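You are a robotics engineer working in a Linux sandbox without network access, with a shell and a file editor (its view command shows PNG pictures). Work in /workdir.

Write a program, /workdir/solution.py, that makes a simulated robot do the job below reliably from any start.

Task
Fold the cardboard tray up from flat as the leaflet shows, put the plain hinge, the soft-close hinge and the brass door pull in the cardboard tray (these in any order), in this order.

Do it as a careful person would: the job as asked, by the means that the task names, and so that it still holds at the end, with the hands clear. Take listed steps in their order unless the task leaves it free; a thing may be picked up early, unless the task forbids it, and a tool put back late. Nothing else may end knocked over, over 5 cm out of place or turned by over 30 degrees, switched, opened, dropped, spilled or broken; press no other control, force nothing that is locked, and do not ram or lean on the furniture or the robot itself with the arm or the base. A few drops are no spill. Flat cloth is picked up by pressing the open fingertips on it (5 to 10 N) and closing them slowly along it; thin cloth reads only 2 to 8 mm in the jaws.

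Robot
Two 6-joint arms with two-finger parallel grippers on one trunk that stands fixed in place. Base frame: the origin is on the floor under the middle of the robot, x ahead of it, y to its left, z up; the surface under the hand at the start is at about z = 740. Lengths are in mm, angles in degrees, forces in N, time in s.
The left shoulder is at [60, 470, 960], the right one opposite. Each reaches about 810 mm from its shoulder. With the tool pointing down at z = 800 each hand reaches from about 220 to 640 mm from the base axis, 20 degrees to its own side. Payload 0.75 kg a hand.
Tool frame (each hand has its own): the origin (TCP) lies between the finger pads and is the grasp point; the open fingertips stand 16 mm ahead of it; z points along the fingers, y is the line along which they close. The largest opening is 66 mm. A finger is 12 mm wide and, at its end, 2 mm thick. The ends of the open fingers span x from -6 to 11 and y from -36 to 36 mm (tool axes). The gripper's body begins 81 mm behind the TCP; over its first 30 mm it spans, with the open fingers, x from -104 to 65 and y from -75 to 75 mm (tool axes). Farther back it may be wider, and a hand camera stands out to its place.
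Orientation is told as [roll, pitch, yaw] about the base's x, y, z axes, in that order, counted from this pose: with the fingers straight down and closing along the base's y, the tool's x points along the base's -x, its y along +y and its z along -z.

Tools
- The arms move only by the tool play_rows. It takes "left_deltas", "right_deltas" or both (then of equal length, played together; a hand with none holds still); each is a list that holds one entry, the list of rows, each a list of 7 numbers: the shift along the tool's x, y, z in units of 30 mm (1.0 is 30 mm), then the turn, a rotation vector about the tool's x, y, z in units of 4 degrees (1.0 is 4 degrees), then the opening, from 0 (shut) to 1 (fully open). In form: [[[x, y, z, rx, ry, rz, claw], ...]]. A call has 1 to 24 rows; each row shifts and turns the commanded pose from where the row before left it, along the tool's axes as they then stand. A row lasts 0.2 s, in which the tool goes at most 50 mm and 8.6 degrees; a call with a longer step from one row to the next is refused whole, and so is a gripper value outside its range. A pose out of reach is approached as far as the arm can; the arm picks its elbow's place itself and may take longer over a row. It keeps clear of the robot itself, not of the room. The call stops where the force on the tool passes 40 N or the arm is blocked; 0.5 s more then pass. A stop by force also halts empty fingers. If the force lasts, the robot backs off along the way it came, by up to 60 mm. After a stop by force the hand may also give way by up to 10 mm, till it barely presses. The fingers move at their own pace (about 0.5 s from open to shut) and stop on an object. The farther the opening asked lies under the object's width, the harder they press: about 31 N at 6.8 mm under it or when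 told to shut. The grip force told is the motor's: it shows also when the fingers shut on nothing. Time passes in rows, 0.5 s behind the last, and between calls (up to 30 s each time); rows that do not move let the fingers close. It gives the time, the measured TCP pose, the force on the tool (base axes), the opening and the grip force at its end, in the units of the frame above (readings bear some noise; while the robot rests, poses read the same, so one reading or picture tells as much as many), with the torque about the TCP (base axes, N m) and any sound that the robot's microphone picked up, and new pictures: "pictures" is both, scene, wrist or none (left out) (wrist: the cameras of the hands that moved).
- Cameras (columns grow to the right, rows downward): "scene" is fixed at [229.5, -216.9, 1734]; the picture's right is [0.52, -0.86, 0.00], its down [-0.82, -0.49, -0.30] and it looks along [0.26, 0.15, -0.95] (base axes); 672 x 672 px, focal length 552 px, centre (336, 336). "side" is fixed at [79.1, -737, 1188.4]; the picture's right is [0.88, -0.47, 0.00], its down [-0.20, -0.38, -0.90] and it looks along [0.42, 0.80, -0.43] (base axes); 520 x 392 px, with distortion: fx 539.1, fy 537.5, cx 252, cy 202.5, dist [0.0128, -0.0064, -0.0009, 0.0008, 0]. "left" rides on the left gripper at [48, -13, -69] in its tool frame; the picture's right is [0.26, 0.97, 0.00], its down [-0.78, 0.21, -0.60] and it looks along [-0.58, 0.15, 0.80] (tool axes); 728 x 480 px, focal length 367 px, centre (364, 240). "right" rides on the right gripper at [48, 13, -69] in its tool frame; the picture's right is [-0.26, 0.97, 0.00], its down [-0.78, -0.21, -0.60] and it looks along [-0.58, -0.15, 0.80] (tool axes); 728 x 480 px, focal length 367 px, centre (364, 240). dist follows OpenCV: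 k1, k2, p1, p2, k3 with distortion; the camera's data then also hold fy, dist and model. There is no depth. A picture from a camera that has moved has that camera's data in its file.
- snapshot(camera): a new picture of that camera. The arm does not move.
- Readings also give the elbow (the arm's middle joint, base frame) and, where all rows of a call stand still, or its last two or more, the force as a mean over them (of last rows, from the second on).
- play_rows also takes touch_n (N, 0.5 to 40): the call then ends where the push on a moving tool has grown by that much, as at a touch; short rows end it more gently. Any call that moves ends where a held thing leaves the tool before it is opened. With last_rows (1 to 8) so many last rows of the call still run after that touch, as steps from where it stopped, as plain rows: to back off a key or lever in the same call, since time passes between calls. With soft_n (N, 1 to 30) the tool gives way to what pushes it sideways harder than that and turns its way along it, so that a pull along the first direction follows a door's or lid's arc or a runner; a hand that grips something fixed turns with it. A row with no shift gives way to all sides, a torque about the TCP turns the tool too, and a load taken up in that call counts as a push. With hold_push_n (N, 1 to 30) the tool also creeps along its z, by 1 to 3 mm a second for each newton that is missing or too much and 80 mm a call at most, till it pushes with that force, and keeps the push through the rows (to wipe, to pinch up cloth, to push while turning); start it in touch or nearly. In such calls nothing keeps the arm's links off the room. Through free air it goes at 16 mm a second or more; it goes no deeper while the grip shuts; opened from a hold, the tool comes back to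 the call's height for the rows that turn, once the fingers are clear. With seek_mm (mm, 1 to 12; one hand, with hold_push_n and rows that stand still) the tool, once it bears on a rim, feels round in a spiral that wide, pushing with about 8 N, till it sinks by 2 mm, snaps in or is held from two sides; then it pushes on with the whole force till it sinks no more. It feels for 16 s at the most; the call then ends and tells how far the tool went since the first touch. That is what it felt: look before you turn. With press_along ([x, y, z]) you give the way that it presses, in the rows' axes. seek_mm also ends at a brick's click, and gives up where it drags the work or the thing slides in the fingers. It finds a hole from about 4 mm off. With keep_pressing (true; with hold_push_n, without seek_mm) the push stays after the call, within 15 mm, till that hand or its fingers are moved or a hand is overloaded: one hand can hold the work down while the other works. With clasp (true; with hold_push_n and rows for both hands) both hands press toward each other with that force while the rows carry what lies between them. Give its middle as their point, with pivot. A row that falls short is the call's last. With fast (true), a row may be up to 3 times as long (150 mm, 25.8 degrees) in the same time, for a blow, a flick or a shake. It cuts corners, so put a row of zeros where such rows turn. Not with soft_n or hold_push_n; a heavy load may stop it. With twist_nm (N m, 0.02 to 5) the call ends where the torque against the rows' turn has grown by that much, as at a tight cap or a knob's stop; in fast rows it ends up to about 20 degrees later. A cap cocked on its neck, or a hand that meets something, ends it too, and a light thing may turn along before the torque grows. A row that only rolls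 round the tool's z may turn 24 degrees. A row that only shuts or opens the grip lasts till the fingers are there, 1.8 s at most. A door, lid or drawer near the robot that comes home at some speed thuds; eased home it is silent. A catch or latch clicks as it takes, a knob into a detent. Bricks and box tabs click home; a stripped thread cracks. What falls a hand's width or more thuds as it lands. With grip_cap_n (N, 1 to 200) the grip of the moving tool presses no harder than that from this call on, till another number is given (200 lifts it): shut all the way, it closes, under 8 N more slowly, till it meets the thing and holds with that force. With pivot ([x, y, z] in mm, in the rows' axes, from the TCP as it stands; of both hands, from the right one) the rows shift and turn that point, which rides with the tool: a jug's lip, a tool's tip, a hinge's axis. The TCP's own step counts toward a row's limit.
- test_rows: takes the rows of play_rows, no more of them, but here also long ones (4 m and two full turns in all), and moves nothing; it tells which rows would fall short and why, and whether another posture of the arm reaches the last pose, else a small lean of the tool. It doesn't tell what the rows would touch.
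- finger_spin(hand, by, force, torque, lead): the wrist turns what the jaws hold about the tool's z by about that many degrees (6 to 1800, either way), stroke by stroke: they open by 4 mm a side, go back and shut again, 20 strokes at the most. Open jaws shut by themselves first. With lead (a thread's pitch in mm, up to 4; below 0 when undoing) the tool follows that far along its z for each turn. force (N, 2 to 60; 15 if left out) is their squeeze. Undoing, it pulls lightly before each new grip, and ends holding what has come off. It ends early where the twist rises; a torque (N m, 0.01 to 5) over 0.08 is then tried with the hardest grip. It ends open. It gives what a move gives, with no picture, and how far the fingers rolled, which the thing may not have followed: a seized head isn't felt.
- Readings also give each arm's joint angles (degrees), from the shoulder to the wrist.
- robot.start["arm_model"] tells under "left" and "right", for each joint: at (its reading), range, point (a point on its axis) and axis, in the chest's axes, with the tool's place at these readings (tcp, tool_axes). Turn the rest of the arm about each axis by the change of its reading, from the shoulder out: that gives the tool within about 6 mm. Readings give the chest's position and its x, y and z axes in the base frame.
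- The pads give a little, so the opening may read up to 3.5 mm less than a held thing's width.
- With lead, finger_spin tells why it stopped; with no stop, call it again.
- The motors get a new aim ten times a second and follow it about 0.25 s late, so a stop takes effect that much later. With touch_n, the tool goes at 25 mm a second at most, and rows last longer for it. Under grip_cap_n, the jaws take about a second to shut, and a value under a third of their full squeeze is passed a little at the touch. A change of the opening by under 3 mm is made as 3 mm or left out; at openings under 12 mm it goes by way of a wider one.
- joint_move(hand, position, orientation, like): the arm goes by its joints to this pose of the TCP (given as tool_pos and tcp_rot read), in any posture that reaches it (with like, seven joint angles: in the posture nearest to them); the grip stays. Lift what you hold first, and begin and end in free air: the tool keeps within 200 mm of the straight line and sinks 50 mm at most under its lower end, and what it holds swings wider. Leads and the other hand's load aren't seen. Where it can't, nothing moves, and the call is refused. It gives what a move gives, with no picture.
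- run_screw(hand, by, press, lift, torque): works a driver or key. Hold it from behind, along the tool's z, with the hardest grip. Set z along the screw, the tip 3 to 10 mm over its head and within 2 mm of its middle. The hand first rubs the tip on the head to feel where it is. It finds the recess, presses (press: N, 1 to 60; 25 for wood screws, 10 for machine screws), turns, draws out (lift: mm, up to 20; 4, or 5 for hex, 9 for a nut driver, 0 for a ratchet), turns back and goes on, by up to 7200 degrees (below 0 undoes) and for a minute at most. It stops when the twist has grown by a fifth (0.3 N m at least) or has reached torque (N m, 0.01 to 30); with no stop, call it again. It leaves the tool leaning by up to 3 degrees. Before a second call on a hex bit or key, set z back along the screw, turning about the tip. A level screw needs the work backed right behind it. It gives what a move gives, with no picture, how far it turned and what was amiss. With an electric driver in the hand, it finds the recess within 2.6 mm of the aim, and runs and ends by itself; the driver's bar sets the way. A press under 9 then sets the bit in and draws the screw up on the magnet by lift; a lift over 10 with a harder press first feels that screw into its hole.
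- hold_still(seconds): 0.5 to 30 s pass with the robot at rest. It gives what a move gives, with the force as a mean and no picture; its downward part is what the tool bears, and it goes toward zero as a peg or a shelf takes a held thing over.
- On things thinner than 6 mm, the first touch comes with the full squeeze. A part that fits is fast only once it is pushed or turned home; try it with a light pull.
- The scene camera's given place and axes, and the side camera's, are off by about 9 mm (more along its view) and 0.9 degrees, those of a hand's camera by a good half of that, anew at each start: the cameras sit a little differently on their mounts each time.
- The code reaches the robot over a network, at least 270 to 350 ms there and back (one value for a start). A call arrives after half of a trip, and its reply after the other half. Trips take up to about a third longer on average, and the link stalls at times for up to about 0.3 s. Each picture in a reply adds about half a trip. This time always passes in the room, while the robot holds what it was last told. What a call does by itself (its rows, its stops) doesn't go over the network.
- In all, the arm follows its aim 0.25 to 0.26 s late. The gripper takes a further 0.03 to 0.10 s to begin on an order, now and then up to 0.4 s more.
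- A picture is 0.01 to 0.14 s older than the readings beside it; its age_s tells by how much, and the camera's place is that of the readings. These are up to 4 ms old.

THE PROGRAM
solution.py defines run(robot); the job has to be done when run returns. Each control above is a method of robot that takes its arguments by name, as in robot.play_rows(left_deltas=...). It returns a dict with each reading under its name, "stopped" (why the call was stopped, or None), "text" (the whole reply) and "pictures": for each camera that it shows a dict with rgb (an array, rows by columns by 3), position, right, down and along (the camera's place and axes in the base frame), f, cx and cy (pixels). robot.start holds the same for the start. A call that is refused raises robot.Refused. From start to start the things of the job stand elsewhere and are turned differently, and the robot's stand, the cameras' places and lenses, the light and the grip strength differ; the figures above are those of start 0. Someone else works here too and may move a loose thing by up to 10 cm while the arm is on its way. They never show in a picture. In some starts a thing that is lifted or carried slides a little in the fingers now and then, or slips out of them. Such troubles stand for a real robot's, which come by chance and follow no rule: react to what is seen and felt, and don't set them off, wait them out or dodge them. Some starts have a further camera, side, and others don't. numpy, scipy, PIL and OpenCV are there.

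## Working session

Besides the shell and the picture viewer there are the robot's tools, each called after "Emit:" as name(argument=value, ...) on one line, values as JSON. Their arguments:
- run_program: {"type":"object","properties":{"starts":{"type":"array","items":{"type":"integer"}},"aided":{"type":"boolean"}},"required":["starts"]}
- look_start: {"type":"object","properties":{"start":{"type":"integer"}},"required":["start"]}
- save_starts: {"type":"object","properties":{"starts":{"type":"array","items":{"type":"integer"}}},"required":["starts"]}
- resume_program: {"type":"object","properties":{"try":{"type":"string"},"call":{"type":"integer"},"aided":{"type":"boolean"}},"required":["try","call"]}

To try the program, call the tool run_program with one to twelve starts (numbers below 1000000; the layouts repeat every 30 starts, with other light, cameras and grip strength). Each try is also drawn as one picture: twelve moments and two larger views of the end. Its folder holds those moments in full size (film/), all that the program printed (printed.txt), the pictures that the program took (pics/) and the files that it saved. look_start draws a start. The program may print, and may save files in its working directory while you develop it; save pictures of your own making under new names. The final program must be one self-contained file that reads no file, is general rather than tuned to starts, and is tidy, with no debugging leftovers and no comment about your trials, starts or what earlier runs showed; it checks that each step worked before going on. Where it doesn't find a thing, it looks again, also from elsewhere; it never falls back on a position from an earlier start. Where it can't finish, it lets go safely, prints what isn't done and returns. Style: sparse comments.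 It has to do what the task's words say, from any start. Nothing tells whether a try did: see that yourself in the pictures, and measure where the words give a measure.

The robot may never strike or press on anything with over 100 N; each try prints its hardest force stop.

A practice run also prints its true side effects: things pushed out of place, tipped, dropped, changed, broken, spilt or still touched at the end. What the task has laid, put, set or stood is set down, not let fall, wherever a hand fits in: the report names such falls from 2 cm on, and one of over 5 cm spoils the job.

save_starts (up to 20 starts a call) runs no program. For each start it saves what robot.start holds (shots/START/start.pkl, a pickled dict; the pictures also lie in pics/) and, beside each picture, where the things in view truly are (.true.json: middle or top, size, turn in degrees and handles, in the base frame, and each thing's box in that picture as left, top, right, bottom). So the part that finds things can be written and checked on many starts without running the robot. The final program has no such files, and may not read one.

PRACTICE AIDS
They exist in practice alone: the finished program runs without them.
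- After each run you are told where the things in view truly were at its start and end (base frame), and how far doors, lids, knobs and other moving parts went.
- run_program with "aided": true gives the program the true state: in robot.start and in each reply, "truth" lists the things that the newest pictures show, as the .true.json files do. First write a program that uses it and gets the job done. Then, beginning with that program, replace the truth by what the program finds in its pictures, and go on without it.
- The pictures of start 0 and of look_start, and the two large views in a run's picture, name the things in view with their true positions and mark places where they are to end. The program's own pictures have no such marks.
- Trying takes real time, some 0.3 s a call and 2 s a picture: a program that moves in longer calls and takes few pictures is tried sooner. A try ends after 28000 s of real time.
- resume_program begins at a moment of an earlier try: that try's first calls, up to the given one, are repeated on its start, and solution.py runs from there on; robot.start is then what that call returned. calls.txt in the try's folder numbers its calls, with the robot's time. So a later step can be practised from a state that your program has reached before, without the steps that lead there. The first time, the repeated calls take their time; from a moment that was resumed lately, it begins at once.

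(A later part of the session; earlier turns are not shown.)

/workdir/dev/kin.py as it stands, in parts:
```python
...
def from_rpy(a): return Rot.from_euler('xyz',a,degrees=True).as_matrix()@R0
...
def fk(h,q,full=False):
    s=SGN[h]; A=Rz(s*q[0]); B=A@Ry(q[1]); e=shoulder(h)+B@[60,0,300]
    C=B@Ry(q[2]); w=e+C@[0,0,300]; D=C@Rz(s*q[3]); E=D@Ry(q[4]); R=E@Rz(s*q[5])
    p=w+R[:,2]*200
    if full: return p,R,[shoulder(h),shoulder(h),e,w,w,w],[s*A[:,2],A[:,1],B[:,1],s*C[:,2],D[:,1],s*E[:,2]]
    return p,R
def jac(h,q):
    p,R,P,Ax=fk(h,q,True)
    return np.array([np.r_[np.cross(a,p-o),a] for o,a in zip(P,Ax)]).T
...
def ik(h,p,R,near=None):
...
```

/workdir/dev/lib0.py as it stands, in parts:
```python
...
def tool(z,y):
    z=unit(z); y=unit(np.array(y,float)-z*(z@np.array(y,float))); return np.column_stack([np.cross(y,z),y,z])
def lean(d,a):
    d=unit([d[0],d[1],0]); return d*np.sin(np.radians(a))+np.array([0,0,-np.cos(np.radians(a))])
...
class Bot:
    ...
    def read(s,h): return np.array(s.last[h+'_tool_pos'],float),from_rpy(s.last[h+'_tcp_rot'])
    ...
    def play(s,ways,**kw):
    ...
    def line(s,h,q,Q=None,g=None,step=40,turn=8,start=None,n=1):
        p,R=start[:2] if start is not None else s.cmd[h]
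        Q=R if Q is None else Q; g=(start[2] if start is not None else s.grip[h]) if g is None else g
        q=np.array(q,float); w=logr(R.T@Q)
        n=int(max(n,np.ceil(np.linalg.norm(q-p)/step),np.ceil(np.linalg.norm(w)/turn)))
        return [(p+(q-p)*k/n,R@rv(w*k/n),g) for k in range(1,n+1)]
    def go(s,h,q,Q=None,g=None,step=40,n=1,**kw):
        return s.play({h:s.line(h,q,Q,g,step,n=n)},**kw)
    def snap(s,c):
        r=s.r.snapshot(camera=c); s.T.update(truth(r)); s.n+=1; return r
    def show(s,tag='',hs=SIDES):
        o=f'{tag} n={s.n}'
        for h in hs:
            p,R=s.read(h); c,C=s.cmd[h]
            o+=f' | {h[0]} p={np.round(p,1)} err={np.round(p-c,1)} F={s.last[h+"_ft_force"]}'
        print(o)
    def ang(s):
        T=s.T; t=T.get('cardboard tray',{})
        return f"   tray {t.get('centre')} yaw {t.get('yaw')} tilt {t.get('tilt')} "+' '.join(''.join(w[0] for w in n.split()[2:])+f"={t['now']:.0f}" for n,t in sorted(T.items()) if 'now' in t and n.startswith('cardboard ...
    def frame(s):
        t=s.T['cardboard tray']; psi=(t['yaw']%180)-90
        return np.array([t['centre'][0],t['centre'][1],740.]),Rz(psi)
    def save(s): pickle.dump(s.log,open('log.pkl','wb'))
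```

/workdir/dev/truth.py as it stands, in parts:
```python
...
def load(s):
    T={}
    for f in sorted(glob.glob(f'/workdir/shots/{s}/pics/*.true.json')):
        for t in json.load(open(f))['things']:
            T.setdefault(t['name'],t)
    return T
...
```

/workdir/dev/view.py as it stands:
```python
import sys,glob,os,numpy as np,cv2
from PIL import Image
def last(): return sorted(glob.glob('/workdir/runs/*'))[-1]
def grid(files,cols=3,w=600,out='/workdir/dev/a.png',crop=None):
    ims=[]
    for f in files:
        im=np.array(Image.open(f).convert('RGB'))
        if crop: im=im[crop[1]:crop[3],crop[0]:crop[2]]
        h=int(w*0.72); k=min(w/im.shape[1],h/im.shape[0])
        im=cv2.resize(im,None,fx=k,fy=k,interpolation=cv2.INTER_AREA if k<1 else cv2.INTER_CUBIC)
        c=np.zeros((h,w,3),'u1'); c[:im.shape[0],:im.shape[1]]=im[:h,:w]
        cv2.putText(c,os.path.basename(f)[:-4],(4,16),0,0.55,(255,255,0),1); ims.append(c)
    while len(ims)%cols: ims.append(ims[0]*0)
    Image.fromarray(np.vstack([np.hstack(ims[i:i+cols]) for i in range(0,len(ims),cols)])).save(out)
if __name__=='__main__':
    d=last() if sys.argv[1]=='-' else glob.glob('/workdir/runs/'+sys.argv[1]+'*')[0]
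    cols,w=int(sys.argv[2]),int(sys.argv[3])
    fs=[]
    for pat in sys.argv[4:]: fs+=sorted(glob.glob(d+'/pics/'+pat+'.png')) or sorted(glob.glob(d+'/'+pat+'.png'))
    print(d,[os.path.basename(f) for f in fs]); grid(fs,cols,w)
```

Emit:
run_program(starts=[18,1,8], aided=true)

```text
start 18: the program ran to its end; ended at 105 s after 48 calls; force stops 0; side effects: none; picture: runs/005_start18/film.png
truly, at the start (base frame, mm): cardboard tray middle [444.0, -6.0, 741.0], turned -80.0 degrees; plain hinge middle [343.0, -306.0, 750.0], turned -1.0 degrees; cardboard tray inside top [448.0, -5.0, 742.0], turned -80.0 degrees; soft-close hinge middle [554.0, -272.0, 754.0], turned -169.0 degrees; brass door pull middle [368.0, 429.0, 754.0], turned -5.0 degrees; cardboard tray right front ear middle [374.0, -156.0, 741.0], turned to 0.0 degrees (shut 90.0, open 0.0); cardboard tray right outer wall middle [467.0, -136.0, 741.0], turned to 0.0 degrees (shut 90.0, open 0.0); cardboard tray right wall top middle [472.0, -164.0, 741.0], turned to 0.0 degrees (shut 90.0, open 0.0); cardboard tray left front ear middle [326.0, 110.0, 741.0], turned to 0.0 degrees (shut 90.0, open 0.0); cardboard tray right inner wall middle [477.0, -191.0, 741.0], turned to 0.0 degrees (shut 90.0, open 0.0); cardboard tray left outer wall middle [421.0, 124.0, 741.0], turned to 0.0 degrees (shut 90.0, open 0.0); cardboard tray left wall top middle [416.0, 152.0, 741.0], turned to 0.0 degrees (shut 90.0, open 0.0); cardboard tray front wall middle [349.0, -23.0, 741.0], turned to 0.0 degrees (shut 90.0, open 0.0); cardboard tray left inner wall middle [411.0, 179.0, 741.0], turned to 0.0 degrees (shut 90.0, open 0.0); cardboard tray right back ear middle [562.0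, -122.0, 741.0], turned to 0.0 degrees (shut 90.0, open 0.0); cardboard tray left back ear middle [515.0, 144.0, 741.0], turned to 0.0 degrees (shut 90.0, open 0.0)
truly, at the end (base frame, mm): cardboard tray middle [444.0, -6.0, 741.0], turned -80.0 degrees; plain hinge middle [343.0, -306.0, 750.0], turned -1.0 degrees; cardboard tray inside top [448.0, -5.0, 742.0], turned -80.0 degrees; soft-close hinge middle [554.0, -272.0, 754.0], turned -169.0 degrees; brass door pull middle [368.0, 429.0, 754.0], turned -5.0 degrees; cardboard tray left front ear middle [326.0, 110.0, 741.0], turned to 0.0 degrees (shut 90.0, open 0.0); cardboard tray left wall top middle [416.0, 152.0, 741.0], turned to 0.0 degrees (shut 90.0, open 0.0); cardboard tray left outer wall middle [421.0, 124.0, 741.0], turned to 0.0 degrees (shut 90.0, open 0.0); cardboard tray left inner wall middle [411.0, 179.0, 741.0], turned to 0.0 degrees (shut 90.0, open 0.0); cardboard tray right outer wall middle [467.0, -136.0, 741.0], turned to 0.0 degrees (shut 90.0, open 0.0); cardboard tray right wall top middle [472.0, -164.0, 741.0], turned to 0.0 degrees (shut 90.0, open 0.0); cardboard tray right front ear middle [374.0, -156.0, 741.0], turned to 0.0 degrees (shut 90.0, open 0.0); cardboard tray right inner wall middle [477.0, -191.0, 741.0], turned to 0.0 degrees (shut 90.0, open 0.0); cardboard tray right back ear middle [562.0, -122.0, 741.0], turned to 0.0 degrees (shut 90.0, open 0.0); cardboard tray front wall middle [349.0, -23.0, 741.0], turned to 0.0 degrees (shut 90.0, open 0.0); cardboard tray left back ear middle [515.0, 144.0, 741.0], turned to 0.0 degrees (shut 90.0, open 0.0)
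truly, parts that move: cardboard tray right front ear turns from 90 (shut) to 0 (open) degrees: 0 at the start, 0 to 0 on the way, 0 at the end; cardboard tray right outer wall turns from 90 (shut) to 0 (open) degrees: 0 at the start, 0 to 0 on the way, 0 at the end; cardboard tray right wall top turns from 90 (shut) to 0 (open) degrees: 0 at the start, 0 to 0 on the way, 0 at the end; cardboard tray left front ear turns from 90 (shut) to 0 (open) degrees: 0 at the start, 0 to 0 on the way, 0 at the end; cardboard tray right inner wall turns from 90 (shut) to 0 (open) degrees: 0 at the start, 0 to 0 on the way, 0 at the end; cardboard tray left outer wall turns from 90 (shut) to 0 (open) degrees: 0 at the start, 0 to 0 on the way, 0 at the end; cardboard tray left wall top turns from 90 (shut) to 0 (open) degrees: 0 at the start, 0 to 0 on the way, 0 at the end; cardboard tray front wall turns from 90 (shut) to 0 (open) degrees: 0 at the start, 0 to 0 on the way, 0 at the end
  > left hand out of reach, approached as far as the arm can: row 15 (row 15: the arm can't take that pose from this posture; short by 4.0 mm and 7.0 degrees)

start 1: the program ran to its end; ended at 105 s after 48 calls; force stops 0; side effects: none; picture: runs/005_start1/film.png
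truly, at the start (base frame, mm): cardboard tray middle [416.0, 42.0, 741.0], turned -79.0 degrees; plain hinge middle [298.0, -306.0, 750.0], turned 155.0 degrees; cardboard tray inside top [420.0, 42.0, 742.0], turned -79.0 degrees; soft-close hinge middle [452.0, -349.0, 754.0], turned -64.0 degrees; brass door pull middle [434.0, 341.0, 754.0], turned 94.0 degrees; cardboard tray front wall middle [320.0, 23.0, 741.0], turned to 0.0 degrees (shut 90.0, open 0.0); cardboard tray left front ear middle [296.0, 156.0, 741.0], turned to 0.0 degrees (shut 90.0, open 0.0); cardboard tray left outer wall middle [390.0, 171.0, 741.0], turned to 0.0 degrees (shut 90.0, open 0.0); cardboard tray left wall top middle [384.0, 199.0, 741.0], turned to 0.0 degrees (shut 90.0, open 0.0); cardboard tray right front ear middle [348.0, -109.0, 741.0], turned to 0.0 degrees (shut 90.0, open 0.0); cardboard tray left inner wall middle [379.0, 226.0, 741.0], turned to 0.0 degrees (shut 90.0, open 0.0); cardboard tray back wall middle [511.0, 61.0, 741.0], turned to 0.0 degrees (shut 90.0, open 0.0); cardboard tray left back ear middle [483.0, 193.0, 741.0], turned to 0.0 degrees (shut 90.0, open 0.0); cardboard tray right outer wall middle [441.0, -88.0, 741.0], turned to 0.0 degrees (shut 90.0, open 0.0); cardboard tray right wall top middle [447.0, -116.0, 741.0], turned to 0.0 degrees (shut 90.0, open 0.0); cardboard tray right inner wall middle [452.0, -143.0, 741.0], turned to 0.0 degrees (shut 90.0, open 0.0)
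truly, at the end (base frame, mm): cardboard tray middle [416.0, 42.0, 741.0], turned -79.0 degrees; plain hinge middle [298.0, -306.0, 750.0], turned 155.0 degrees; cardboard tray inside top [420.0, 42.0, 742.0], turned -79.0 degrees; soft-close hinge middle [452.0, -349.0, 754.0], turned -64.0 degrees; brass door pull middle [434.0, 341.0, 754.0], turned 94.0 degrees; cardboard tray right outer wall middle [441.0, -88.0, 741.0], turned to 0.0 degrees (shut 90.0, open 0.0); cardboard tray right front ear middle [348.0, -109.0, 741.0], turned to 0.0 degrees (shut 90.0, open 0.0); cardboard tray right wall top middle [447.0, -116.0, 741.0], turned to 0.0 degrees (shut 90.0, open 0.0); cardboard tray right inner wall middle [452.0, -143.0, 741.0], turned to 0.0 degrees (shut 90.0, open 0.0); cardboard tray left inner wall middle [379.0, 226.0, 741.0], turned to 0.0 degrees (shut 90.0, open 0.0); cardboard tray left wall top middle [384.0, 199.0, 741.0], turned to 0.0 degrees (shut 90.0, open 0.0); cardboard tray left outer wall middle [390.0, 171.0, 741.0], turned to 0.0 degrees (shut 90.0, open 0.0); cardboard tray front wall middle [320.0, 23.0, 741.0], turned to 0.0 degrees (shut 90.0, open 0.0); cardboard tray left front ear middle [296.0, 156.0, 741.0], turned to 0.0 degrees (shut 90.0, open 0.0); cardboard tray right back ear middle [536.0, -72.0, 741.0], turned to 0.0 degrees (shut 90.0, open 0.0); cardboard tray left back ear middle [483.0, 193.0, 741.0], turned to 0.0 degrees (shut 90.0, open 0.0)
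truly, parts that move: cardboard tray front wall turns from 90 (shut) to 0 (open) degrees: 0 at the start, 0 to 0 on the way, 0 at the end; cardboard tray left front ear turns from 90 (shut) to 0 (open) degrees: 0 at the start, 0 to 0 on the way, 0 at the end; cardboard tray left outer wall turns from 90 (shut) to 0 (open) degrees: 0 at the start, 0 to 0 on the way, 0 at the end; cardboard tray left wall top turns from 90 (shut) to 0 (open) degrees: 0 at the start, 0 to 0 on the way, 0 at the end; cardboard tray right front ear turns from 90 (shut) to 0 (open) degrees: 0 at the start, 0 to 0 on the way, 0 at the end; cardboard tray left inner wall turns from 90 (shut) to 0 (open) degrees: 0 at the start, 0 to 0 on the way, 0 at the end; cardboard tray back wall turns from 90 (shut) to 0 (open) degrees: 0 at the start, 0 to 0 on the way, 0 at the end; cardboard tray left back ear turns from 90 (shut) to 0 (open) degrees: 0 at the start, 0 to 0 on the way, 0 at the end
!! margin right -99
  > left hand out of reach, approached as far as the arm can: row 8 (row 8: the arm can't take that pose from this posture; short by 0.0 mm and 6.0 degrees)
  > left hand out of reach, approached as far as the arm can: row 12 (row 12: the arm can't take that pose from this posture; short by 5.0 mm and 6.0 degrees)

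start 8: the program ran to its end; ended at 110 s after 48 calls; force stops 0; side effects: none; picture: runs/005_start8/film.png
truly, at the start (base frame, mm): cardboard tray middle [438.0, 51.0, 741.0], turned -77.0 degrees; plain hinge middle [400.0, -253.0, 750.0], turned 96.0 degrees; cardboard tray inside top [442.0, 52.0, 742.0], turned -77.0 degrees; soft-close hinge middle [614.0, -283.0, 754.0], turned 128.0 degrees; brass door pull middle [404.0, 340.0, 754.0], turned 113.0 degrees; cardboard tray left front ear middle [316.0, 162.0, 741.0], turned to 0.0 degrees (shut 90.0, open 0.0); cardboard tray front wall middle [344.0, 30.0, 741.0], turned to 0.0 degrees (shut 90.0, open 0.0); cardboard tray left outer wall middle [409.0, 180.0, 741.0], turned to 0.0 degrees (shut 90.0, open 0.0); cardboard tray left wall top middle [403.0, 207.0, 741.0], turned to 0.0 degrees (shut 90.0, open 0.0); cardboard tray right front ear middle [375.0, -102.0, 741.0], turned to 0.0 degrees (shut 90.0, open 0.0); cardboard tray left inner wall middle [397.0, 234.0, 741.0], turned to 0.0 degrees (shut 90.0, open 0.0); cardboard tray right inner wall middle [479.0, -133.0, 741.0], turned to 0.0 degrees (shut 90.0, open 0.0); cardboard tray right wall top middle [473.0, -106.0, 741.0], turned to 0.0 degrees (shut 90.0, open 0.0); cardboard tray right outer wall middle [467.0, -78.0, 741.0], turned to 0.0 degrees (shut 90.0, open 0.0); cardboard tray left back ear middle [502.0, 204.0, 741.0], turned to 0.0 degrees (shut 90.0, open 0.0); cardboard tray back wall middle [533.0, 72.0, 741.0], turned to 0.0 degrees (shut 90.0, open 0.0)
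truly, at the end (base frame, mm): cardboard tray middle [438.0, 51.0, 741.0], turned -77.0 degrees; plain hinge middle [400.0, -253.0, 750.0], turned 96.0 degrees; cardboard tray inside top [442.0, 52.0, 742.0], turned -77.0 degrees; soft-close hinge middle [614.0, -283.0, 754.0], turned 128.0 degrees; brass door pull middle [404.0, 340.0, 754.0], turned 113.0 degrees; cardboard tray left outer wall middle [409.0, 180.0, 741.0], turned to 0.0 degrees (shut 90.0, open 0.0); cardboard tray left wall top middle [403.0, 207.0, 741.0], turned to 0.0 degrees (shut 90.0, open 0.0); cardboard tray right outer wall middle [467.0, -78.0, 741.0], turned to 0.0 degrees (shut 90.0, open 0.0); cardboard tray right wall top middle [473.0, -106.0, 741.0], turned to 0.0 degrees (shut 90.0, open 0.0); cardboard tray left inner wall middle [397.0, 234.0, 741.0], turned to 0.0 degrees (shut 90.0, open 0.0); cardboard tray right inner wall middle [479.0, -133.0, 741.0], turned to 0.0 degrees (shut 90.0, open 0.0); cardboard tray left back ear middle [502.0, 204.0, 741.0], turned to 0.0 degrees (shut 90.0, open 0.0); cardboard tray right back ear middle [561.0, -60.0, 741.0], turned to 0.0 degrees (shut 90.0, open 0.0); cardboard tray left front ear middle [316.0, 162.0, 741.0], turned to 0.0 degrees (shut 90.0, open 0.0); cardboard tray right front ear middle [375.0, -102.0, 741.0], turned to 0.0 degrees (shut 90.0, open 0.0); cardboard tray back wall middle [533.0, 72.0, 741.0], turned to 0.0 degrees (shut 90.0, open 0.0)
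truly, parts that move: cardboard tray left front ear turns from 90 (shut) to 0 (open) degrees: 0 at the start, 0 to 0 on the way, 0 at the end; cardboard tray front wall turns from 90 (shut) to 0 (open) degrees: 0 at the start, 0 to 0 on the way, 0 at the end; cardboard tray left outer wall turns from 90 (shut) to 0 (open) degrees: 0 at the start, 0 to 0 on the way, 0 at the end; cardboard tray left wall top turns from 90 (shut) to 0 (open) degrees: 0 at the start, 0 to 0 on the way, 0 at the end; cardboard tray right front ear turns from 90 (shut) to 0 (open) degrees: 0 at the start, 0 to 0 on the way, 0 at the end; cardboard tray left inner wall turns from 90 (shut) to 0 (open) degrees: 0 at the start, 0 to 0 on the way, 0 at the end; cardboard tray right inner wall turns from 90 (shut) to 0 (open) degrees: 0 at the start, 0 to 0 on the way, 0 at the end; cardboard tray right wall top turns from 90 (shut) to 0 (open) degrees: 0 at the start, 0 to 0 on the way, 0 at the end
!! margin right -99
```

```bash
cd /workdir/dev; cat > fric.py <<'EOF'
import pickle,glob,numpy as np
from kin import *
np.set_printoptions(precision=2,suppress=True,linewidth=200)
for d in sorted(glob.glob('/workdir/runs/005*')):
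    L=pickle.load(open(d+'/log.pkl','rb'))
    for h in ('left','right'):
        E=[];T=[];D=[];prev=None
        for e in L:
            r=e['rep']; qr=np.array(r[h+'_joint angles'])[[0,1,3,4,5,6]]
            q=ik(h,np.array(r[h+'_tool_pos']),from_rpy(r[h+'_tcp_rot']),qr)
            qc=ik(h,*e['cmd'][h],qr)
            J=jac(h,q); J[:3]/=1000
            tau=J.T@np.r_[r[h+'_ft_force'],r[h+'_ft_torque']]
            if prev is not None and qc is not None and np.abs(qc-q).max()<4: E.append(qc-q);T.append(tau);D.append(q-prev)
            prev=q
        E,T,D=map(np.array,(E,T,D))
        print(d[-8:],h,len(E))
        for j in range(6):
            A=np.c_[np.radians(E[:,j]),np.ones(len(E))]; k=np.linalg.lstsq(A,-T[:,j],rcond=None)[0]
            big=np.abs(D[:,j])>1.5
            pos=E[big&(D[:,j]>0),j]; neg=E[big&(D[:,j]<0),j]
            print('  j',j,'K',k,'res %.2f'%np.std(A@k+T[:,j]),' e+ %.2f(%.2f) e- %.2f(%.2f)'%(np.median(pos),pos.std(),np.median(neg),neg.std()))
EOF
python3 fric.py
```

```text
5_start1 left 39
  j 0 K [-17.71  -0.1 ] res 0.41  e+ 0.28(0.13) e- -0.05(0.08)
  j 1 K [11.42 -0.49] res 0.59  e+ 0.48(0.37) e- -0.66(0.19)
  j 2 K [98.47 -0.13] res 1.76  e+ 0.49(0.21) e- -0.43(1.03)
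  j 3 K [-4.34  0.04] res 0.17  e+ -0.23(1.08) e- -0.38(0.52)
  j 4 K [-55.28  -0.14] res 1.23  e+ 0.26(0.59) e- -0.21(0.18)
  j 5 K [ 0.12 -0.  ] res 0.04  e+ 0.43(0.66) e- 0.26(1.16)
5_start1 right 36
  j 0 K [39.76  0.12] res 0.62  e+ 0.04(0.15) e- -0.16(0.07)
  j 1 K [-24.04  -0.79] res 0.96  e+ -0.08(0.32) e- -1.48(0.19)
  j 2 K [150.    -1.03] res 2.38  e+ 0.89(0.43) e- 0.26(0.57)
  j 3 K [4.04 0.04] res 0.16  e+ -0.02(0.20) e- -0.30(0.57)
  j 4 K [-71.53  -0.33] res 2.06  e+ -0.22(0.26) e- -0.61(0.47)
  j 5 K [-2.22 -0.  ] res 0.04  e+ 0.30(0.56) e- -0.18(0.29)
_start18 left 43
  j 0 K [43.49 -0.17] res 0.52  e+ 0.16(0.21) e- -0.06(0.18)
  j 1 K [ 8.56 -0.69] res 0.73  e+ 0.36(0.25) e- -0.80(0.72)
  j 2 K [226.01   0.13] res 1.44  e+ 0.37(0.54) e- -0.57(0.23)
  j 3 K [4.55 0.07] res 0.18  e+ -0.24(0.48) e- -0.40(0.49)
  j 4 K [-84.47   0.1 ] res 1.57  e+ 0.25(0.16) e- 0.06(0.41)
  j 5 K [ 0.92 -0.  ] res 0.05  e+ 0.35(0.26) e- 0.04(0.69)
_start18 right 47
  j 0 K [26.63 -0.15] res 0.59  e+ 0.06(0.11) e- -0.12(0.08)
  j 1 K [ 6.36 -0.48] res 0.90  e+ 0.47(0.26) e- -1.12(0.17)
  j 2 K [231.13  -0.63] res 1.46  e+ 0.51(0.21) e- -0.40(0.40)
  j 3 K [5.23 0.03] res 0.18  e+ -0.06(0.52) e- -0.30(0.37)
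  j 4 K [-175.59   -0.62] res 1.44  e+ 0.12(0.23) e- -0.31(0.20)
  j 5 K [ 2.11 -0.01] res 0.05  e+ -0.02(0.34) e- -0.14(0.65)
5_start8 left 47
  j 0 K [28.9  -0.09] res 0.51  e+ 0.18(0.11) e- -0.01(0.14)
  j 1 K [22.88 -0.27] res 0.67  e+ 0.55(0.15) e- -0.76(0.59)
  j 2 K [236.45   0.6 ] res 0.91  e+ 0.27(0.24) e- -0.71(0.27)
  j 3 K [-3.11  0.03] res 0.21  e+ -0.34(0.52) e- -0.81(0.47)
  j 4 K [-81.61   0.24] res 1.16  e+ 0.53(0.28) e- 0.07(0.37)
  j 5 K [-0.32  0.01] res 0.04  e+ 0.69(0.54) e- 0.27(0.57)
5_start8 right 45
  j 0 K [73.48 -0.07] res 0.65  e+ 0.06(0.05) e- -0.14(0.12)
  j 1 K [-23.78  -1.03] res 1.05  e+ 0.04(0.25) e- -1.35(0.63)
  j 2 K [163.81  -1.86] res 2.44  e+ 0.67(0.39) e- 0.03(0.43)
  j 3 K [4.46 0.04] res 0.20  e+ 0.30(0.17) e- -0.22(0.18)
  j 4 K [-123.91   -1.64] res 2.13  e+ -0.47(0.33) e- -0.60(0.36)
  j 5 K [-2.27 -0.  ] res 0.04  e+ 0.14(0.30) e- -0.36(0.26)
```

```bash
cd /workdir/dev; cat > fric2.py <<'EOF'
import pickle,glob,numpy as np
from kin import *
np.set_printoptions(precision=2,suppress=True,linewidth=200)
for d in sorted(glob.glob('/workdir/runs/005*'))[1:]:
    L=pickle.load(open(d+'/log.pkl','rb'))
    for h in ('left','right'):
        A=[];y=[];AT=[];yT=[];A3=[]
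        for e in L:
            r=e['rep']; qr=np.array(r[h+'_joint angles'])[[0,1,3,4,5,6]]
            q=ik(h,np.array(r[h+'_tool_pos']),from_rpy(r[h+'_tcp_rot']),qr)
            qc=ik(h,*e['cmd'][h],qr)
            if qc is None or np.abs(qc-q).max()>2.2 or abs(q[4])<25: continue
            J=jac(h,q); J[:3]/=1000; er=np.radians(qc-q)
            M=-np.linalg.inv(J.T); M3=-np.linalg.inv(J[:3,:3].T); Mp=-np.linalg.pinv(J[:3].T)
            A.append(np.c_[M[:3]*er,M[:3]]); y.append(r[h+'_ft_force']); A3.append(np.c_[Mp*er,Mp])
            AT.append(np.c_[M[3:]*er,M[3:]]); yT.append(r[h+'_ft_torque'])
        for nm,a,b in (('full',A,y),('pinv',A3,y),('T',AT,yT)):
            a=np.vstack(a); b=np.hstack(b); k=np.linalg.lstsq(a,b,rcond=None)[0]
            print(d[-7:],h,nm,k[:6],k[6:],'res %.2f of %.2f'%(np.std(a@k-b),b.std()))
EOF
python3 fric2.py
```

```text
start18 left full [  9.25 139.76  80.04 -18.96 -36.06  24.11] [-0.92  0.78  0.61  1.13  0.81  1.03] res 2.25 of 5.54
start18 left pinv [ 16.78  95.45 382.91 157.5  340.97  -0.  ] [-0.05 -1.22  2.01  0.78 -3.74 -0.  ] res 2.66 of 5.54
start18 left T [ 4.36  9.03 -2.36  3.41 10.51 -1.93] [-0.21 -0.08 -0.19 -0.04 -0.1   0.  ] res 0.08 of 0.10
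start18 right full [ 76.47 136.21  53.    -4.83 -12.03 -18.93] [-2.01  0.6  -0.03  2.62  0.26  2.33] res 2.31 of 5.67
start18 right pinv [-23.96  88.8  285.62  50.78  17.87  -0.  ] [-0.52 -1.54  1.48  0.57 -3.89  0.  ] res 2.98 of 5.67
start18 right T [17.17 -0.08 -1.02  3.88 17.28 -1.42] [ 0.02  0.28  0.1   0.   -0.01 -0.01] res 0.09 of 0.12
_start8 left full [ 13.54 124.85  97.78  14.23   1.49  -7.52] [-0.88  0.16  0.48  1.    0.2   1.02] res 1.42 of 4.59
_start8 left pinv [ 75.56  96.82 372.48 145.33 111.49   0.  ] [ 0.03 -0.1   0.53  0.87  0.1   0.  ] res 1.96 of 4.59
_start8 left T [37.81  1.88  2.89  1.09 15.11  0.89] [-0.24  0.25 -0.01 -0.04 -0.15 -0.01] res 0.09 of 0.13
_start8 right full [104.64 180.83 -32.1  257.7  -90.15 -97.24] [ 3.39  0.8  -0.83 -3.54 -0.84 -3.79] res 4.58 of 7.14
_start8 right pinv [ -8.48 130.16 415.8   31.31 376.93   0.  ] [ 0.12 -3.37  3.28  0.07 -6.17 -0.  ] res 3.86 of 7.14
_start8 right T [19.55  7.93 -5.07  6.63  8.92 -3.26] [ 0.11  0.42  0.27 -0.    0.14 -0.  ] res 0.10 of 0.13
```

```bash
cd /workdir; cat > solution.py <<'EOF'
import sys,os; sys.path.insert(0,'/workdir/dev')
from lib0 import *
def run(robot):
    b=Bot(robot); c,F=b.frame(); X,Y=F[:,0],F[:,1]; Z=np.array([0,0,1.])
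    W=lambda x,y,z: c+F@[x,y,z]
    RL=tool(lean([0.6,-0.8],20),Y)
    RR=tool(lean(Y,35),Y)
    tip=np.array([2,-33,16.])
    def rep(tag):
        p,R=b.read('right'); print(tag,'cmd',np.round(F.T@(b.cmd['right'][0]+RR@tip-c),1),'tip',np.round(F.T@(p+R@tip-c),1),b.last['right_ft_force'],b.ang())
    b.play({'left':b.line('left',W(0,50,2+40)-RL@[0,0,16],RL,0),'right':b.line('right',W(0,-228,40)-RR@tip,RR,1)})
    for z in (0,-10,-20,-30):
        b.go('left',W(0,50,z)-RL@[0,0,16],step=10); b.show('hold',['left'])
    for z in (10,0,-5,-10,-15):
        b.go('right',W(0,-228,z)-RR@tip,step=10); rep('down')
    p=b.cmd['right'][0]
    for k in range(1,6):
        b.go('right',p+Y*7*k,n=2,pictures='wrist'); rep('slide')
    p=p+Y*35
    for k in range(1,6):
        b.go('right',p+Y*1*k+Z*8*k,n=2,pictures='wrist'); rep('lift')
    b.snap('side')
    b.save()
EOF
```

```text
(no output)
```

Emit:
run_program(starts=[18], aided=true)

```text
start 18: the program ran to its end; ended at 27 s after 21 calls; force stops 1, the hardest at 40 N; side effects: fittings is still touched; picture: runs/006_start18/film.png
truly, at the start (base frame, mm): cardboard tray middle [444.0, -6.0, 741.0], turned -80.0 degrees; plain hinge middle [343.0, -306.0, 750.0], turned -1.0 degrees; cardboard tray inside top [448.0, -5.0, 742.0], turned -80.0 degrees; soft-close hinge middle [554.0, -272.0, 754.0], turned -169.0 degrees; brass door pull middle [368.0, 429.0, 754.0], turned -5.0 degrees; cardboard tray right front ear middle [374.0, -156.0, 741.0], turned to 0.0 degrees (shut 90.0, open 0.0); cardboard tray right outer wall middle [467.0, -136.0, 741.0], turned to 0.0 degrees (shut 90.0, open 0.0); cardboard tray right wall top middle [472.0, -164.0, 741.0], turned to 0.0 degrees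 (shut 90.0, open 0.0); cardboard tray left front ear middle [326.0, 110.0, 741.0], turned to 0.0 degrees (shut 90.0, open 0.0); cardboard tray right inner wall middle [477.0, -191.0, 741.0], turned to 0.0 degrees (shut 90.0, open 0.0); cardboard tray left outer wall middle [421.0, 124.0, 741.0], turned to 0.0 degrees (shut 90.0, open 0.0); cardboard tray left wall top middle [416.0, 152.0, 741.0], turned to 0.0 degrees (shut 90.0, open 0.0); cardboard tray front wall middle [349.0, -23.0, 741.0], turned to 0.0 degrees (shut 90.0, open 0.0); cardboard tray left inner wall middle [411.0, 179.0, 741.0], turned to 0.0 degrees (shut 90.0, open 0.0); cardboard tray right back ear middle [562.0, -122.0, 741.0], turned to 0.0 degrees (shut 90.0, open 0.0); cardboard tray left back ear middle [515.0, 144.0, 741.0], turned to 0.0 degrees (shut 90.0, open 0.0)
truly, at the end (base frame, mm): cardboard tray middle [452.0, 15.0, 741.0], turned -80.0 degrees; plain hinge middle [343.0, -306.0, 750.0], turned -1.0 degrees; cardboard tray inside top [456.0, 16.0, 742.0], turned -80.0 degrees; soft-close hinge middle [554.0, -272.0, 754.0], turned -169.0 degrees; brass door pull middle [368.0, 429.0, 754.0], turned -5.0 degrees; cardboard tray right inner wall middle [486.0, -170.0, 741.0], turned to 0.0 degrees (shut 90.0, open 0.0); cardboard tray right wall top middle [481.0, -142.0, 741.0], turned to 0.0 degrees (shut 90.0, open 0.0); cardboard tray right outer wall middle [476.0, -114.0, 741.0], turned to 0.0 degrees (shut 90.0, open 0.0); cardboard tray front wall middle [357.0, -2.0, 741.0], turned to 0.2 degrees (shut 90.0, open 0.0); cardboard tray back wall middle [548.0, 33.0, 741.0], turned to 0.2 degrees (shut 90.0, open 0.0); cardboard tray right front ear middle [383.0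, -135.0, 741.0], turned to 0.1 degrees (shut 90.0, open 0.0); cardboard tray left outer wall middle [428.0, 145.0, 741.0], turned to 0.0 degrees (shut 90.0, open 0.0); cardboard tray right back ear middle [571.0, -100.0, 741.0], turned to 0.1 degrees (shut 90.0, open 0.0); cardboard tray left wall top middle [423.0, 173.0, 741.0], turned to -0.0 degrees (shut 90.0, open 0.0); cardboard tray left front ear middle [334.0, 131.0, 741.0], turned to 0.1 degrees (shut 90.0, open 0.0); cardboard tray left back ear middle [522.0, 166.0, 741.0], turned to 0.1 degrees (shut 90.0, open 0.0)
truly, parts that move: cardboard tray right front ear turns from 90 (shut) to 0 (open) degrees: 0 at the start, 0 to 0.2 on the way, 0.1 at the end; cardboard tray right outer wall turns from 90 (shut) to 0 (open) degrees: 0 at the start, 0 to 0.2 on the way, 0 at the end; cardboard tray right wall top turns from 90 (shut) to 0 (open) degrees: 0 at the start, 0 to 0 on the way, 0 at the end; cardboard tray left front ear turns from 90 (shut) to 0 (open) degrees: 0 at the start, 0 to 0.1 on the way, 0.1 at the end; cardboard tray right inner wall turns from 90 (shut) to 0 (open) degrees: 0 at the start, 0 to 0 on the way, 0 at the end; cardboard tray left outer wall turns from 90 (shut) to 0 (open) degrees: 0 at the start, 0 to 0.2 on the way, 0 at the end; cardboard tray left wall top turns from 90 (shut) to 0 (open) degrees: 0 at the start, 0 to 0 on the way, -0 at the end; cardboard tray front wall turns from 90 (shut) to 0 (open) degrees: 0 at the start, 0 to 0.2 on the way, 0.2 at the end
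hold n=2 | l p=[430.7  47.  758.1] err=[-1.3 -0.6  3.1] F=[-4.4, 4.5, 3.1]
hold n=3 | l p=[432.7  44.8 756.8] err=[ 0.7 -2.8 11.8] F=[-6.4, 6.1, 12.1]
hold n=4 | l p=[436.1  41.2 756.5] err=[ 4.1 -6.4 21.5] F=[-9.7, 9.9, 20.1]
hold n=5 | l p=[440.4  36.3 756.4] err=[  8.4 -11.3  31.4] F=[-12.3, 12.0, 27.4]
down cmd [   0. -228.   10.] tip [  -2.9 -227.6   11.1] [-7.1, -2.9, 2.4]    tray [454.0, -17.0, 741.0] yaw -80.0 tilt 0 
down cmd [   0. -228.    0.] tip [  -2.9 -227.6    2.2] [-7.4, -2.5, 2.9]    tray [454.0, -17.0, 741.0] yaw -80.0 tilt 0 
down cmd [   0. -228.   -5.] tip [  -2.4 -227.7    0.4] [-11.8, -6.6, 10.0]    tray [454.0, -17.0, 741.0] yaw -80.0 tilt 0 
down cmd [   0. -228.  -10.] tip [-2.10e+00 -2.28e+02  1.00e-01] [-19.3, -11.3, 21.9]    tray [454.0, -17.0, 741.0] yaw -80.0 tilt 0 
down cmd [   0. -228.  -15.] tip [-1.900e+00 -2.282e+02 -1.000e-01] [-22.0, -12.0, 28.9]    tray [454.0, -18.0, 741.0] yaw -80.0 tilt 0 
STOP stopped in row 2 (right hand): the force on the tool passed its limit 
slide cmd [   1.4 -228.5    1. ] tip [-1.000e-01 -2.278e+02  7.000e-01] [-0.4, 0.0, 3.1]    tray [455.0, -18.0, 741.0] yaw -80.0 tilt 0 
slide cmd [   0. -214.  -15.] tip [  10.5 -226.4    0.4] [-4.2, -6.4, 18.4]    tray [455.0, -16.0, 741.0] yaw -80.0 tilt 0 
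slide cmd [   0. -207.  -15.] tip [ 1.090e+01 -2.207e+02  2.000e-01] [-4.3, -6.5, 17.5]    tray [456.0, -11.0, 741.0] yaw -79.0 tilt 0 
slide cmd [   0. -200.  -15.] tip [   9.9 -211.6    0. ] [-5.0, -6.5, 16.1]    tray [455.0, -1.0, 741.0] yaw -79.0 tilt 0 
slide cmd [   0. -193.  -15.] tip [   7.6 -199.6    0.2] [-5.5, -5.6, 15.3]    tray [453.0, 11.0, 741.0] yaw -79.0 tilt 0 
lift cmd [   0. -192.   -7.] tip [   5.1 -195.7    0.3] [-1.6, -2.4, 9.4]    tray [452.0, 15.0, 741.0] yaw -79.0 tilt 0 
lift cmd [   0. -191.    1.] tip [   1.9 -194.8    0.5] [4.3, 0.9, 1.3]    tray [452.0, 15.0, 741.0] yaw -80.0 tilt 0 
lift cmd [   0. -190.    9.] tip [  -1.7 -194.4    0.8] [5.1, 1.4, -3.2]    tray [452.0, 16.0, 741.0] yaw -80.0 tilt 0 
lift cmd [   0. -189.   17.] tip [  -4.  -189.7    6.9] [9.4, 3.5, -6.6]    tray [452.0, 16.0, 741.0] yaw -80.0 tilt 0 
lift cmd [   0. -188.   25.] tip [  -4.4 -189.7   14.9] [6.2, 2.8, -5.9]    tray [452.0, 16.0, 741.0] yaw -80.0 tilt 0
```

```bash
cd /workdir; cat $(ls -d runs/* | tail -1)/printed.txt | head -12
```

```text
hold n=2 | l p=[430.7  47.  758.1] err=[-1.3 -0.6  3.1] F=[-4.4, 4.5, 3.1]
hold n=3 | l p=[432.7  44.8 756.8] err=[ 0.7 -2.8 11.8] F=[-6.4, 6.1, 12.1]
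hold n=4 | l p=[436.1  41.2 756.5] err=[ 4.1 -6.4 21.5] F=[-9.7, 9.9, 20.1]
hold n=5 | l p=[440.4  36.3 756.4] err=[  8.4 -11.3  31.4] F=[-12.3, 12.0, 27.4]
down cmd [   0. -228.   10.] tip [  -2.9 -227.6   11.1] [-7.1, -2.9, 2.4]    tray [454.0, -17.0, 741.0] yaw -80.0 tilt 0 
down cmd [   0. -228.    0.] tip [  -2.9 -227.6    2.2] [-7.4, -2.5, 2.9]    tray [454.0, -17.0, 741.0] yaw -80.0 tilt 0 
down cmd [   0. -228.   -5.] tip [  -2.4 -227.7    0.4] [-11.8, -6.6, 10.0]    tray [454.0, -17.0, 741.0] yaw -80.0 tilt 0 
down cmd [   0. -228.  -10.] tip [-2.10e+00 -2.28e+02  1.00e-01] [-19.3, -11.3, 21.9]    tray [454.0, -17.0, 741.0] yaw -80.0 tilt 0 
down cmd [   0. -228.  -15.] tip [-1.900e+00 -2.282e+02 -1.000e-01] [-22.0, -12.0, 28.9]    tray [454.0, -18.0, 741.0] yaw -80.0 tilt 0 
STOP stopped in row 2 (right hand): the force on the tool passed its limit 
slide cmd [   1.4 -228.5    1. ] tip [-1.000e-01 -2.278e+02  7.000e-01] [-0.4, 0.0, 3.1]    tray [455.0, -18.0, 741.0] yaw -80.0 tilt 0 
slide cmd [   0. -214.  -15.] tip [  10.5 -226.4    0.4] [-4.2, -6.4, 18.4]    tray [455.0, -16.0, 741.0] yaw -80.0 tilt 0 
```

```bash
cd /workdir; ls runs/006*/pics | grep png | tr '\n' ' '; python3 - <<'EOF'
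import sys,glob; sys.path.insert(0,'/workdir/dev')
from view import *
fs=sorted(glob.glob(last()+'/pics/*_right.png'))[1:]
grid([fs[i] for i in (0,1,2,4,6,8)],3,480,crop=(60,60,420,320))
import pickle,numpy as np
for e in pickle.load(open(last()+'/log.pkl','rb'))[9:]: print(e['rep']['left_tool_pos'],e['rep']['left_ft_force'],end=' ; ')
EOF
```

```text
000_left.png 000_right.png 000_scene.png 000_side.png 013_right.png 014_right.png 015_right.png 017_right.png 018_right.png 019_right.png 020_right.png 022_right.png 023_right.png 024_right.png 025_side.png [441.4, 36.0, 756.0] [-9.4, 11.5, 25.0] ; [441.2, 35.1, 756.6] [-2.6, 1.8, 2.5] ; [442.0, 35.9, 756.8] [-1.9, 2.0, 2.0] ; [443.7, 37.3, 756.8] [-0.7, 1.2, 3.2] ; [444.5, 38.2, 756.8] [-0.5, 2.3, 3.1] ; [444.6, 38.3, 756.8] [-0.7, 2.0, 2.9] ; [444.4, 38.1, 756.9] [-0.4, 1.0, 1.8] ; [444.3, 38.0, 756.9] [-1.1, 0.4, -0.5] ; [444.2, 37.9, 756.8] [-0.5, 1.6, 0.7] ; [444.2, 37.9, 756.9] [-0.2, 0.3, 1.4] ; [444.1, 37.8, 756.9] [-0.6, 0.4, 0.8] ; 
```

View /workdir/dev/a.png

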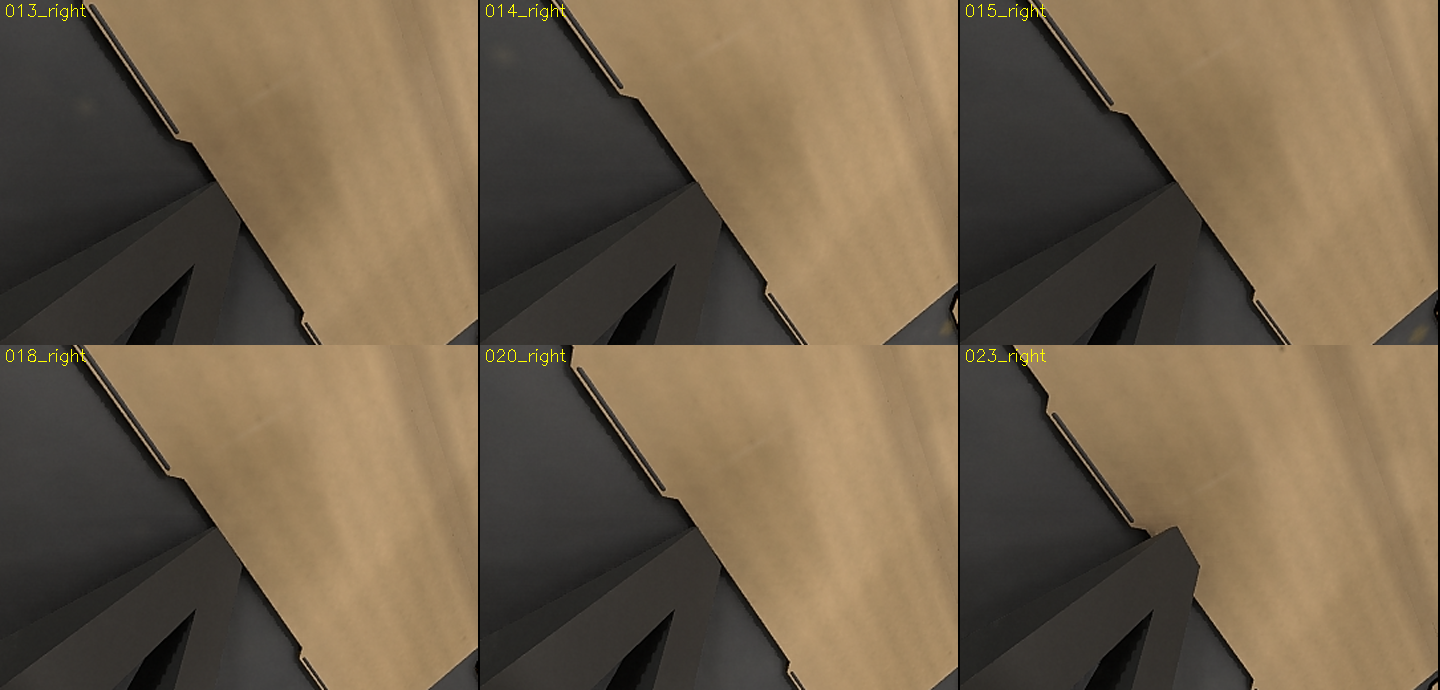

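```bash
cd /workdir/dev; cat > stiff.py <<'EOF'
import pickle,glob,numpy as np,sys
from kin import *
np.set_printoptions(precision=2,suppress=True,linewidth=200)
K=np.array([43,265,227,10.4,37.1,10.4])
L=pickle.load(open(glob.glob('/workdir/runs/006*')[0]+'/log.pkl','rb'))
for h,idx in (('left',range(1,5)),('right',[5,6,7,8,9,11,12,13,14,15,16])):
  for i in idx:
    e=L[i]; r=e['rep']; qr=np.array(r[h+'_joint angles'])[[0,1,3,4,5,6]]
    q=ik(h,np.array(r[h+'_tool_pos']),from_rpy(r[h+'_tcp_rot']),qr); qc=ik(h,*e['cmd'][h],qr)
    J=jac(h,q); J[:3]/=1000
    tau=J.T@np.r_[r[h+'_ft_force'],r[h+'_ft_torque']]
    print(h,'e',qc-q,'Ke',-K*np.radians(qc-q),'tau',tau)
  print(J[:3]@np.diag(1/K)@J[:3].T*1000)
EOF
python3 stiff.py
```

```text
left e [-0.16  0.46 -0.23  0.1  -0.16 -0.13] Ke [ 0.12 -2.13  0.93 -0.02  0.1   0.02] tau [ 0.27 -0.29  1.56 -0.07  1.16 -0.09]
left e [-0.13  1.43 -0.47 -0.05  0.11  0.06] Ke [ 0.1  -6.63  1.85  0.01 -0.07 -0.01] tau [ 0.52 -4.81 -0.24  0.07  1.03 -0.05]
left e [-0.11  2.24 -0.12 -0.1  -0.02  0.07] Ke [  0.08 -10.35   0.48   0.02   0.02  -0.01] tau [ 0.52 -8.42 -0.95  0.13  1.31 -0.03]
left e [-0.13  2.88  0.54  0.01 -0.18 -0.16] Ke [  0.1  -13.33  -2.16  -0.     0.11   0.03] tau [  0.89 -12.1   -2.21   0.19   1.24  -0.06]
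[[ 5.65  3.48  0.88]
 [ 3.48  4.68 -1.02]
 [ 0.88 -1.02  1.87]]
right e [ 0.14  0.27 -0.5  -0.5  -0.44  0.53] Ke [-0.1  -1.26  1.99  0.09  0.28 -0.1 ] tau [ 0.8   0.36  2.37 -0.54  1.62 -0.06]
right e [ 0.14  0.42 -0.53 -0.44 -0.49  0.22] Ke [-0.1  -1.92  2.09  0.08  0.32 -0.04] tau [ 1.04  0.22  2.36 -0.49  1.7  -0.06]
right e [ 0.15  0.81 -0.53 -0.29 -0.63 -0.47] Ke [-0.11 -3.75  2.12  0.05  0.41  0.09] tau [ 0.23 -2.16  2.71 -0.69  2.46  0.09]
right e [ 0.34  1.23 -0.37 -0.24 -1.29 -1.82] Ke [-0.26 -5.71  1.48  0.04  0.84  0.33] tau [-0.05 -6.07  3.28 -0.79  4.11  0.34]
right e [ 0.46  1.83 -0.47 -0.18 -1.71 -2.49] Ke [-0.35 -8.47  1.87  0.03  1.11  0.45] tau [ 0.25 -8.76  2.82 -0.49  4.88  0.48]
right e [ 1.83  1.79  0.08 -0.   -0.32  0.18] Ke [-1.37 -8.26 -0.33  0.    0.21 -0.03] tau [-1.4  -7.65 -2.01  0.16  1.53 -0.1 ]
right e [ 2.06  1.74  0.03 -0.23 -0.42  0.36] Ke [-1.55 -8.05 -0.14  0.04  0.27 -0.06] tau [-1.51 -7.22 -1.77  0.17  1.44 -0.  ]
right e [ 1.78  1.73  0.04 -0.05 -0.45  0.19] Ke [-1.33 -8.02 -0.16  0.01  0.29 -0.04] tau [-1.24 -6.44 -1.21  0.    1.51 -0.04]
right e [ 1.19  1.81 -0.14 -0.23 -0.37  0.17] Ke [-0.89 -8.39  0.56  0.04  0.24 -0.03] tau [-0.65 -6.1  -1.02  0.05  1.56 -0.07]
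right e [ 0.77  0.75  0.16 -0.33 -0.11  0.27] Ke [-0.57 -3.47 -0.63  0.06  0.07 -0.05] tau [-0.72 -4.36 -1.59  0.32  0.29  0.03]
right e [ 0.62 -0.15  0.21 -0.15  0.07  0.19] Ke [-0.47  0.69 -0.82  0.03 -0.05 -0.04] tau [-1.02 -1.57 -2.01  0.35 -1.    0.03]
[[ 3.7  -2.31  0.77]
 [-2.31  5.69  1.31]
 [ 0.77  1.31  1.95]]
```

```bash
cd /workdir; cat >> dev/lib0.py <<'EOF'
KP=np.array([43,265,227,12,60,10.4])
DEAD=np.array([0.1,0.65,0.47,0.15,0.2,0.25])
def aim(h,p,R,force=(0,0,0),at=(0,0,0),off=0):
    """commanded pose that puts tool point `at` on p and pushes with force"""
    t=p-R@np.array(at,float); q=ik(h,t,R)
    if q is None: return t,R
    J=jac(h,q); f=np.array(force,float)
    tau=(J[:3].T@f+J[3:].T@np.cross(R@np.array(at,float),f))/1000
    return fk(h,q+np.degrees(tau/KP)+off)
EOF
cat > solution.py <<'EOF'
import sys,os; sys.path.insert(0,'/workdir/dev')
from lib0 import *
np.set_printoptions(precision=1,suppress=True)
def run(robot):
    b=Bot(robot); c,F=b.frame(); X,Y=F[:,0],F[:,1]; Z=np.array([0,0,1.])
    W=lambda x,y,z: c+F@[x,y,z]
    RL=tool(lean([0.6,-0.8],20),Y)
    RR=tool(lean(Y,35),Y)
    tip=np.array([2,-33,16.])
    def rep(tag):
        p,R=b.read('right'); print(tag,'tip',np.round(F.T@(p+R@tip-c),1),b.last['right_ft_force'],b.ang())
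    b.play({'left':b.line('left',W(0,50,2+40)-RL@[0,0,16],RL,0),'right':b.line('right',W(0,-228,40)-RR@tip,RR,1)})
    for f in (0,8,16):
        b.go('left',*aim('left',W(0,50,2),RL,(0,0,-f),(0,0,16)),step=10); b.show('hold',['left'])
    for f in (0,3):
        b.go('right',*aim('right',W(0,-222,0),RR,(0,0,-f),tip),step=10); rep('down')
    for k in range(1,6):
        b.go('right',*aim('right',W(0,-214,0),RR,Y*k*1.2-Z*3,tip),n=2,pictures='wrist'); rep('slide')
    for z in (0,3,6,9,12,16,20,25):
        b.go('right',*aim('right',W(0,-214+z*0.3,z),RR,Y*3,tip),n=2,pictures='wrist'); rep('lift')
    b.snap('side')
    b.save()
EOF
```

```text
(no output)
```

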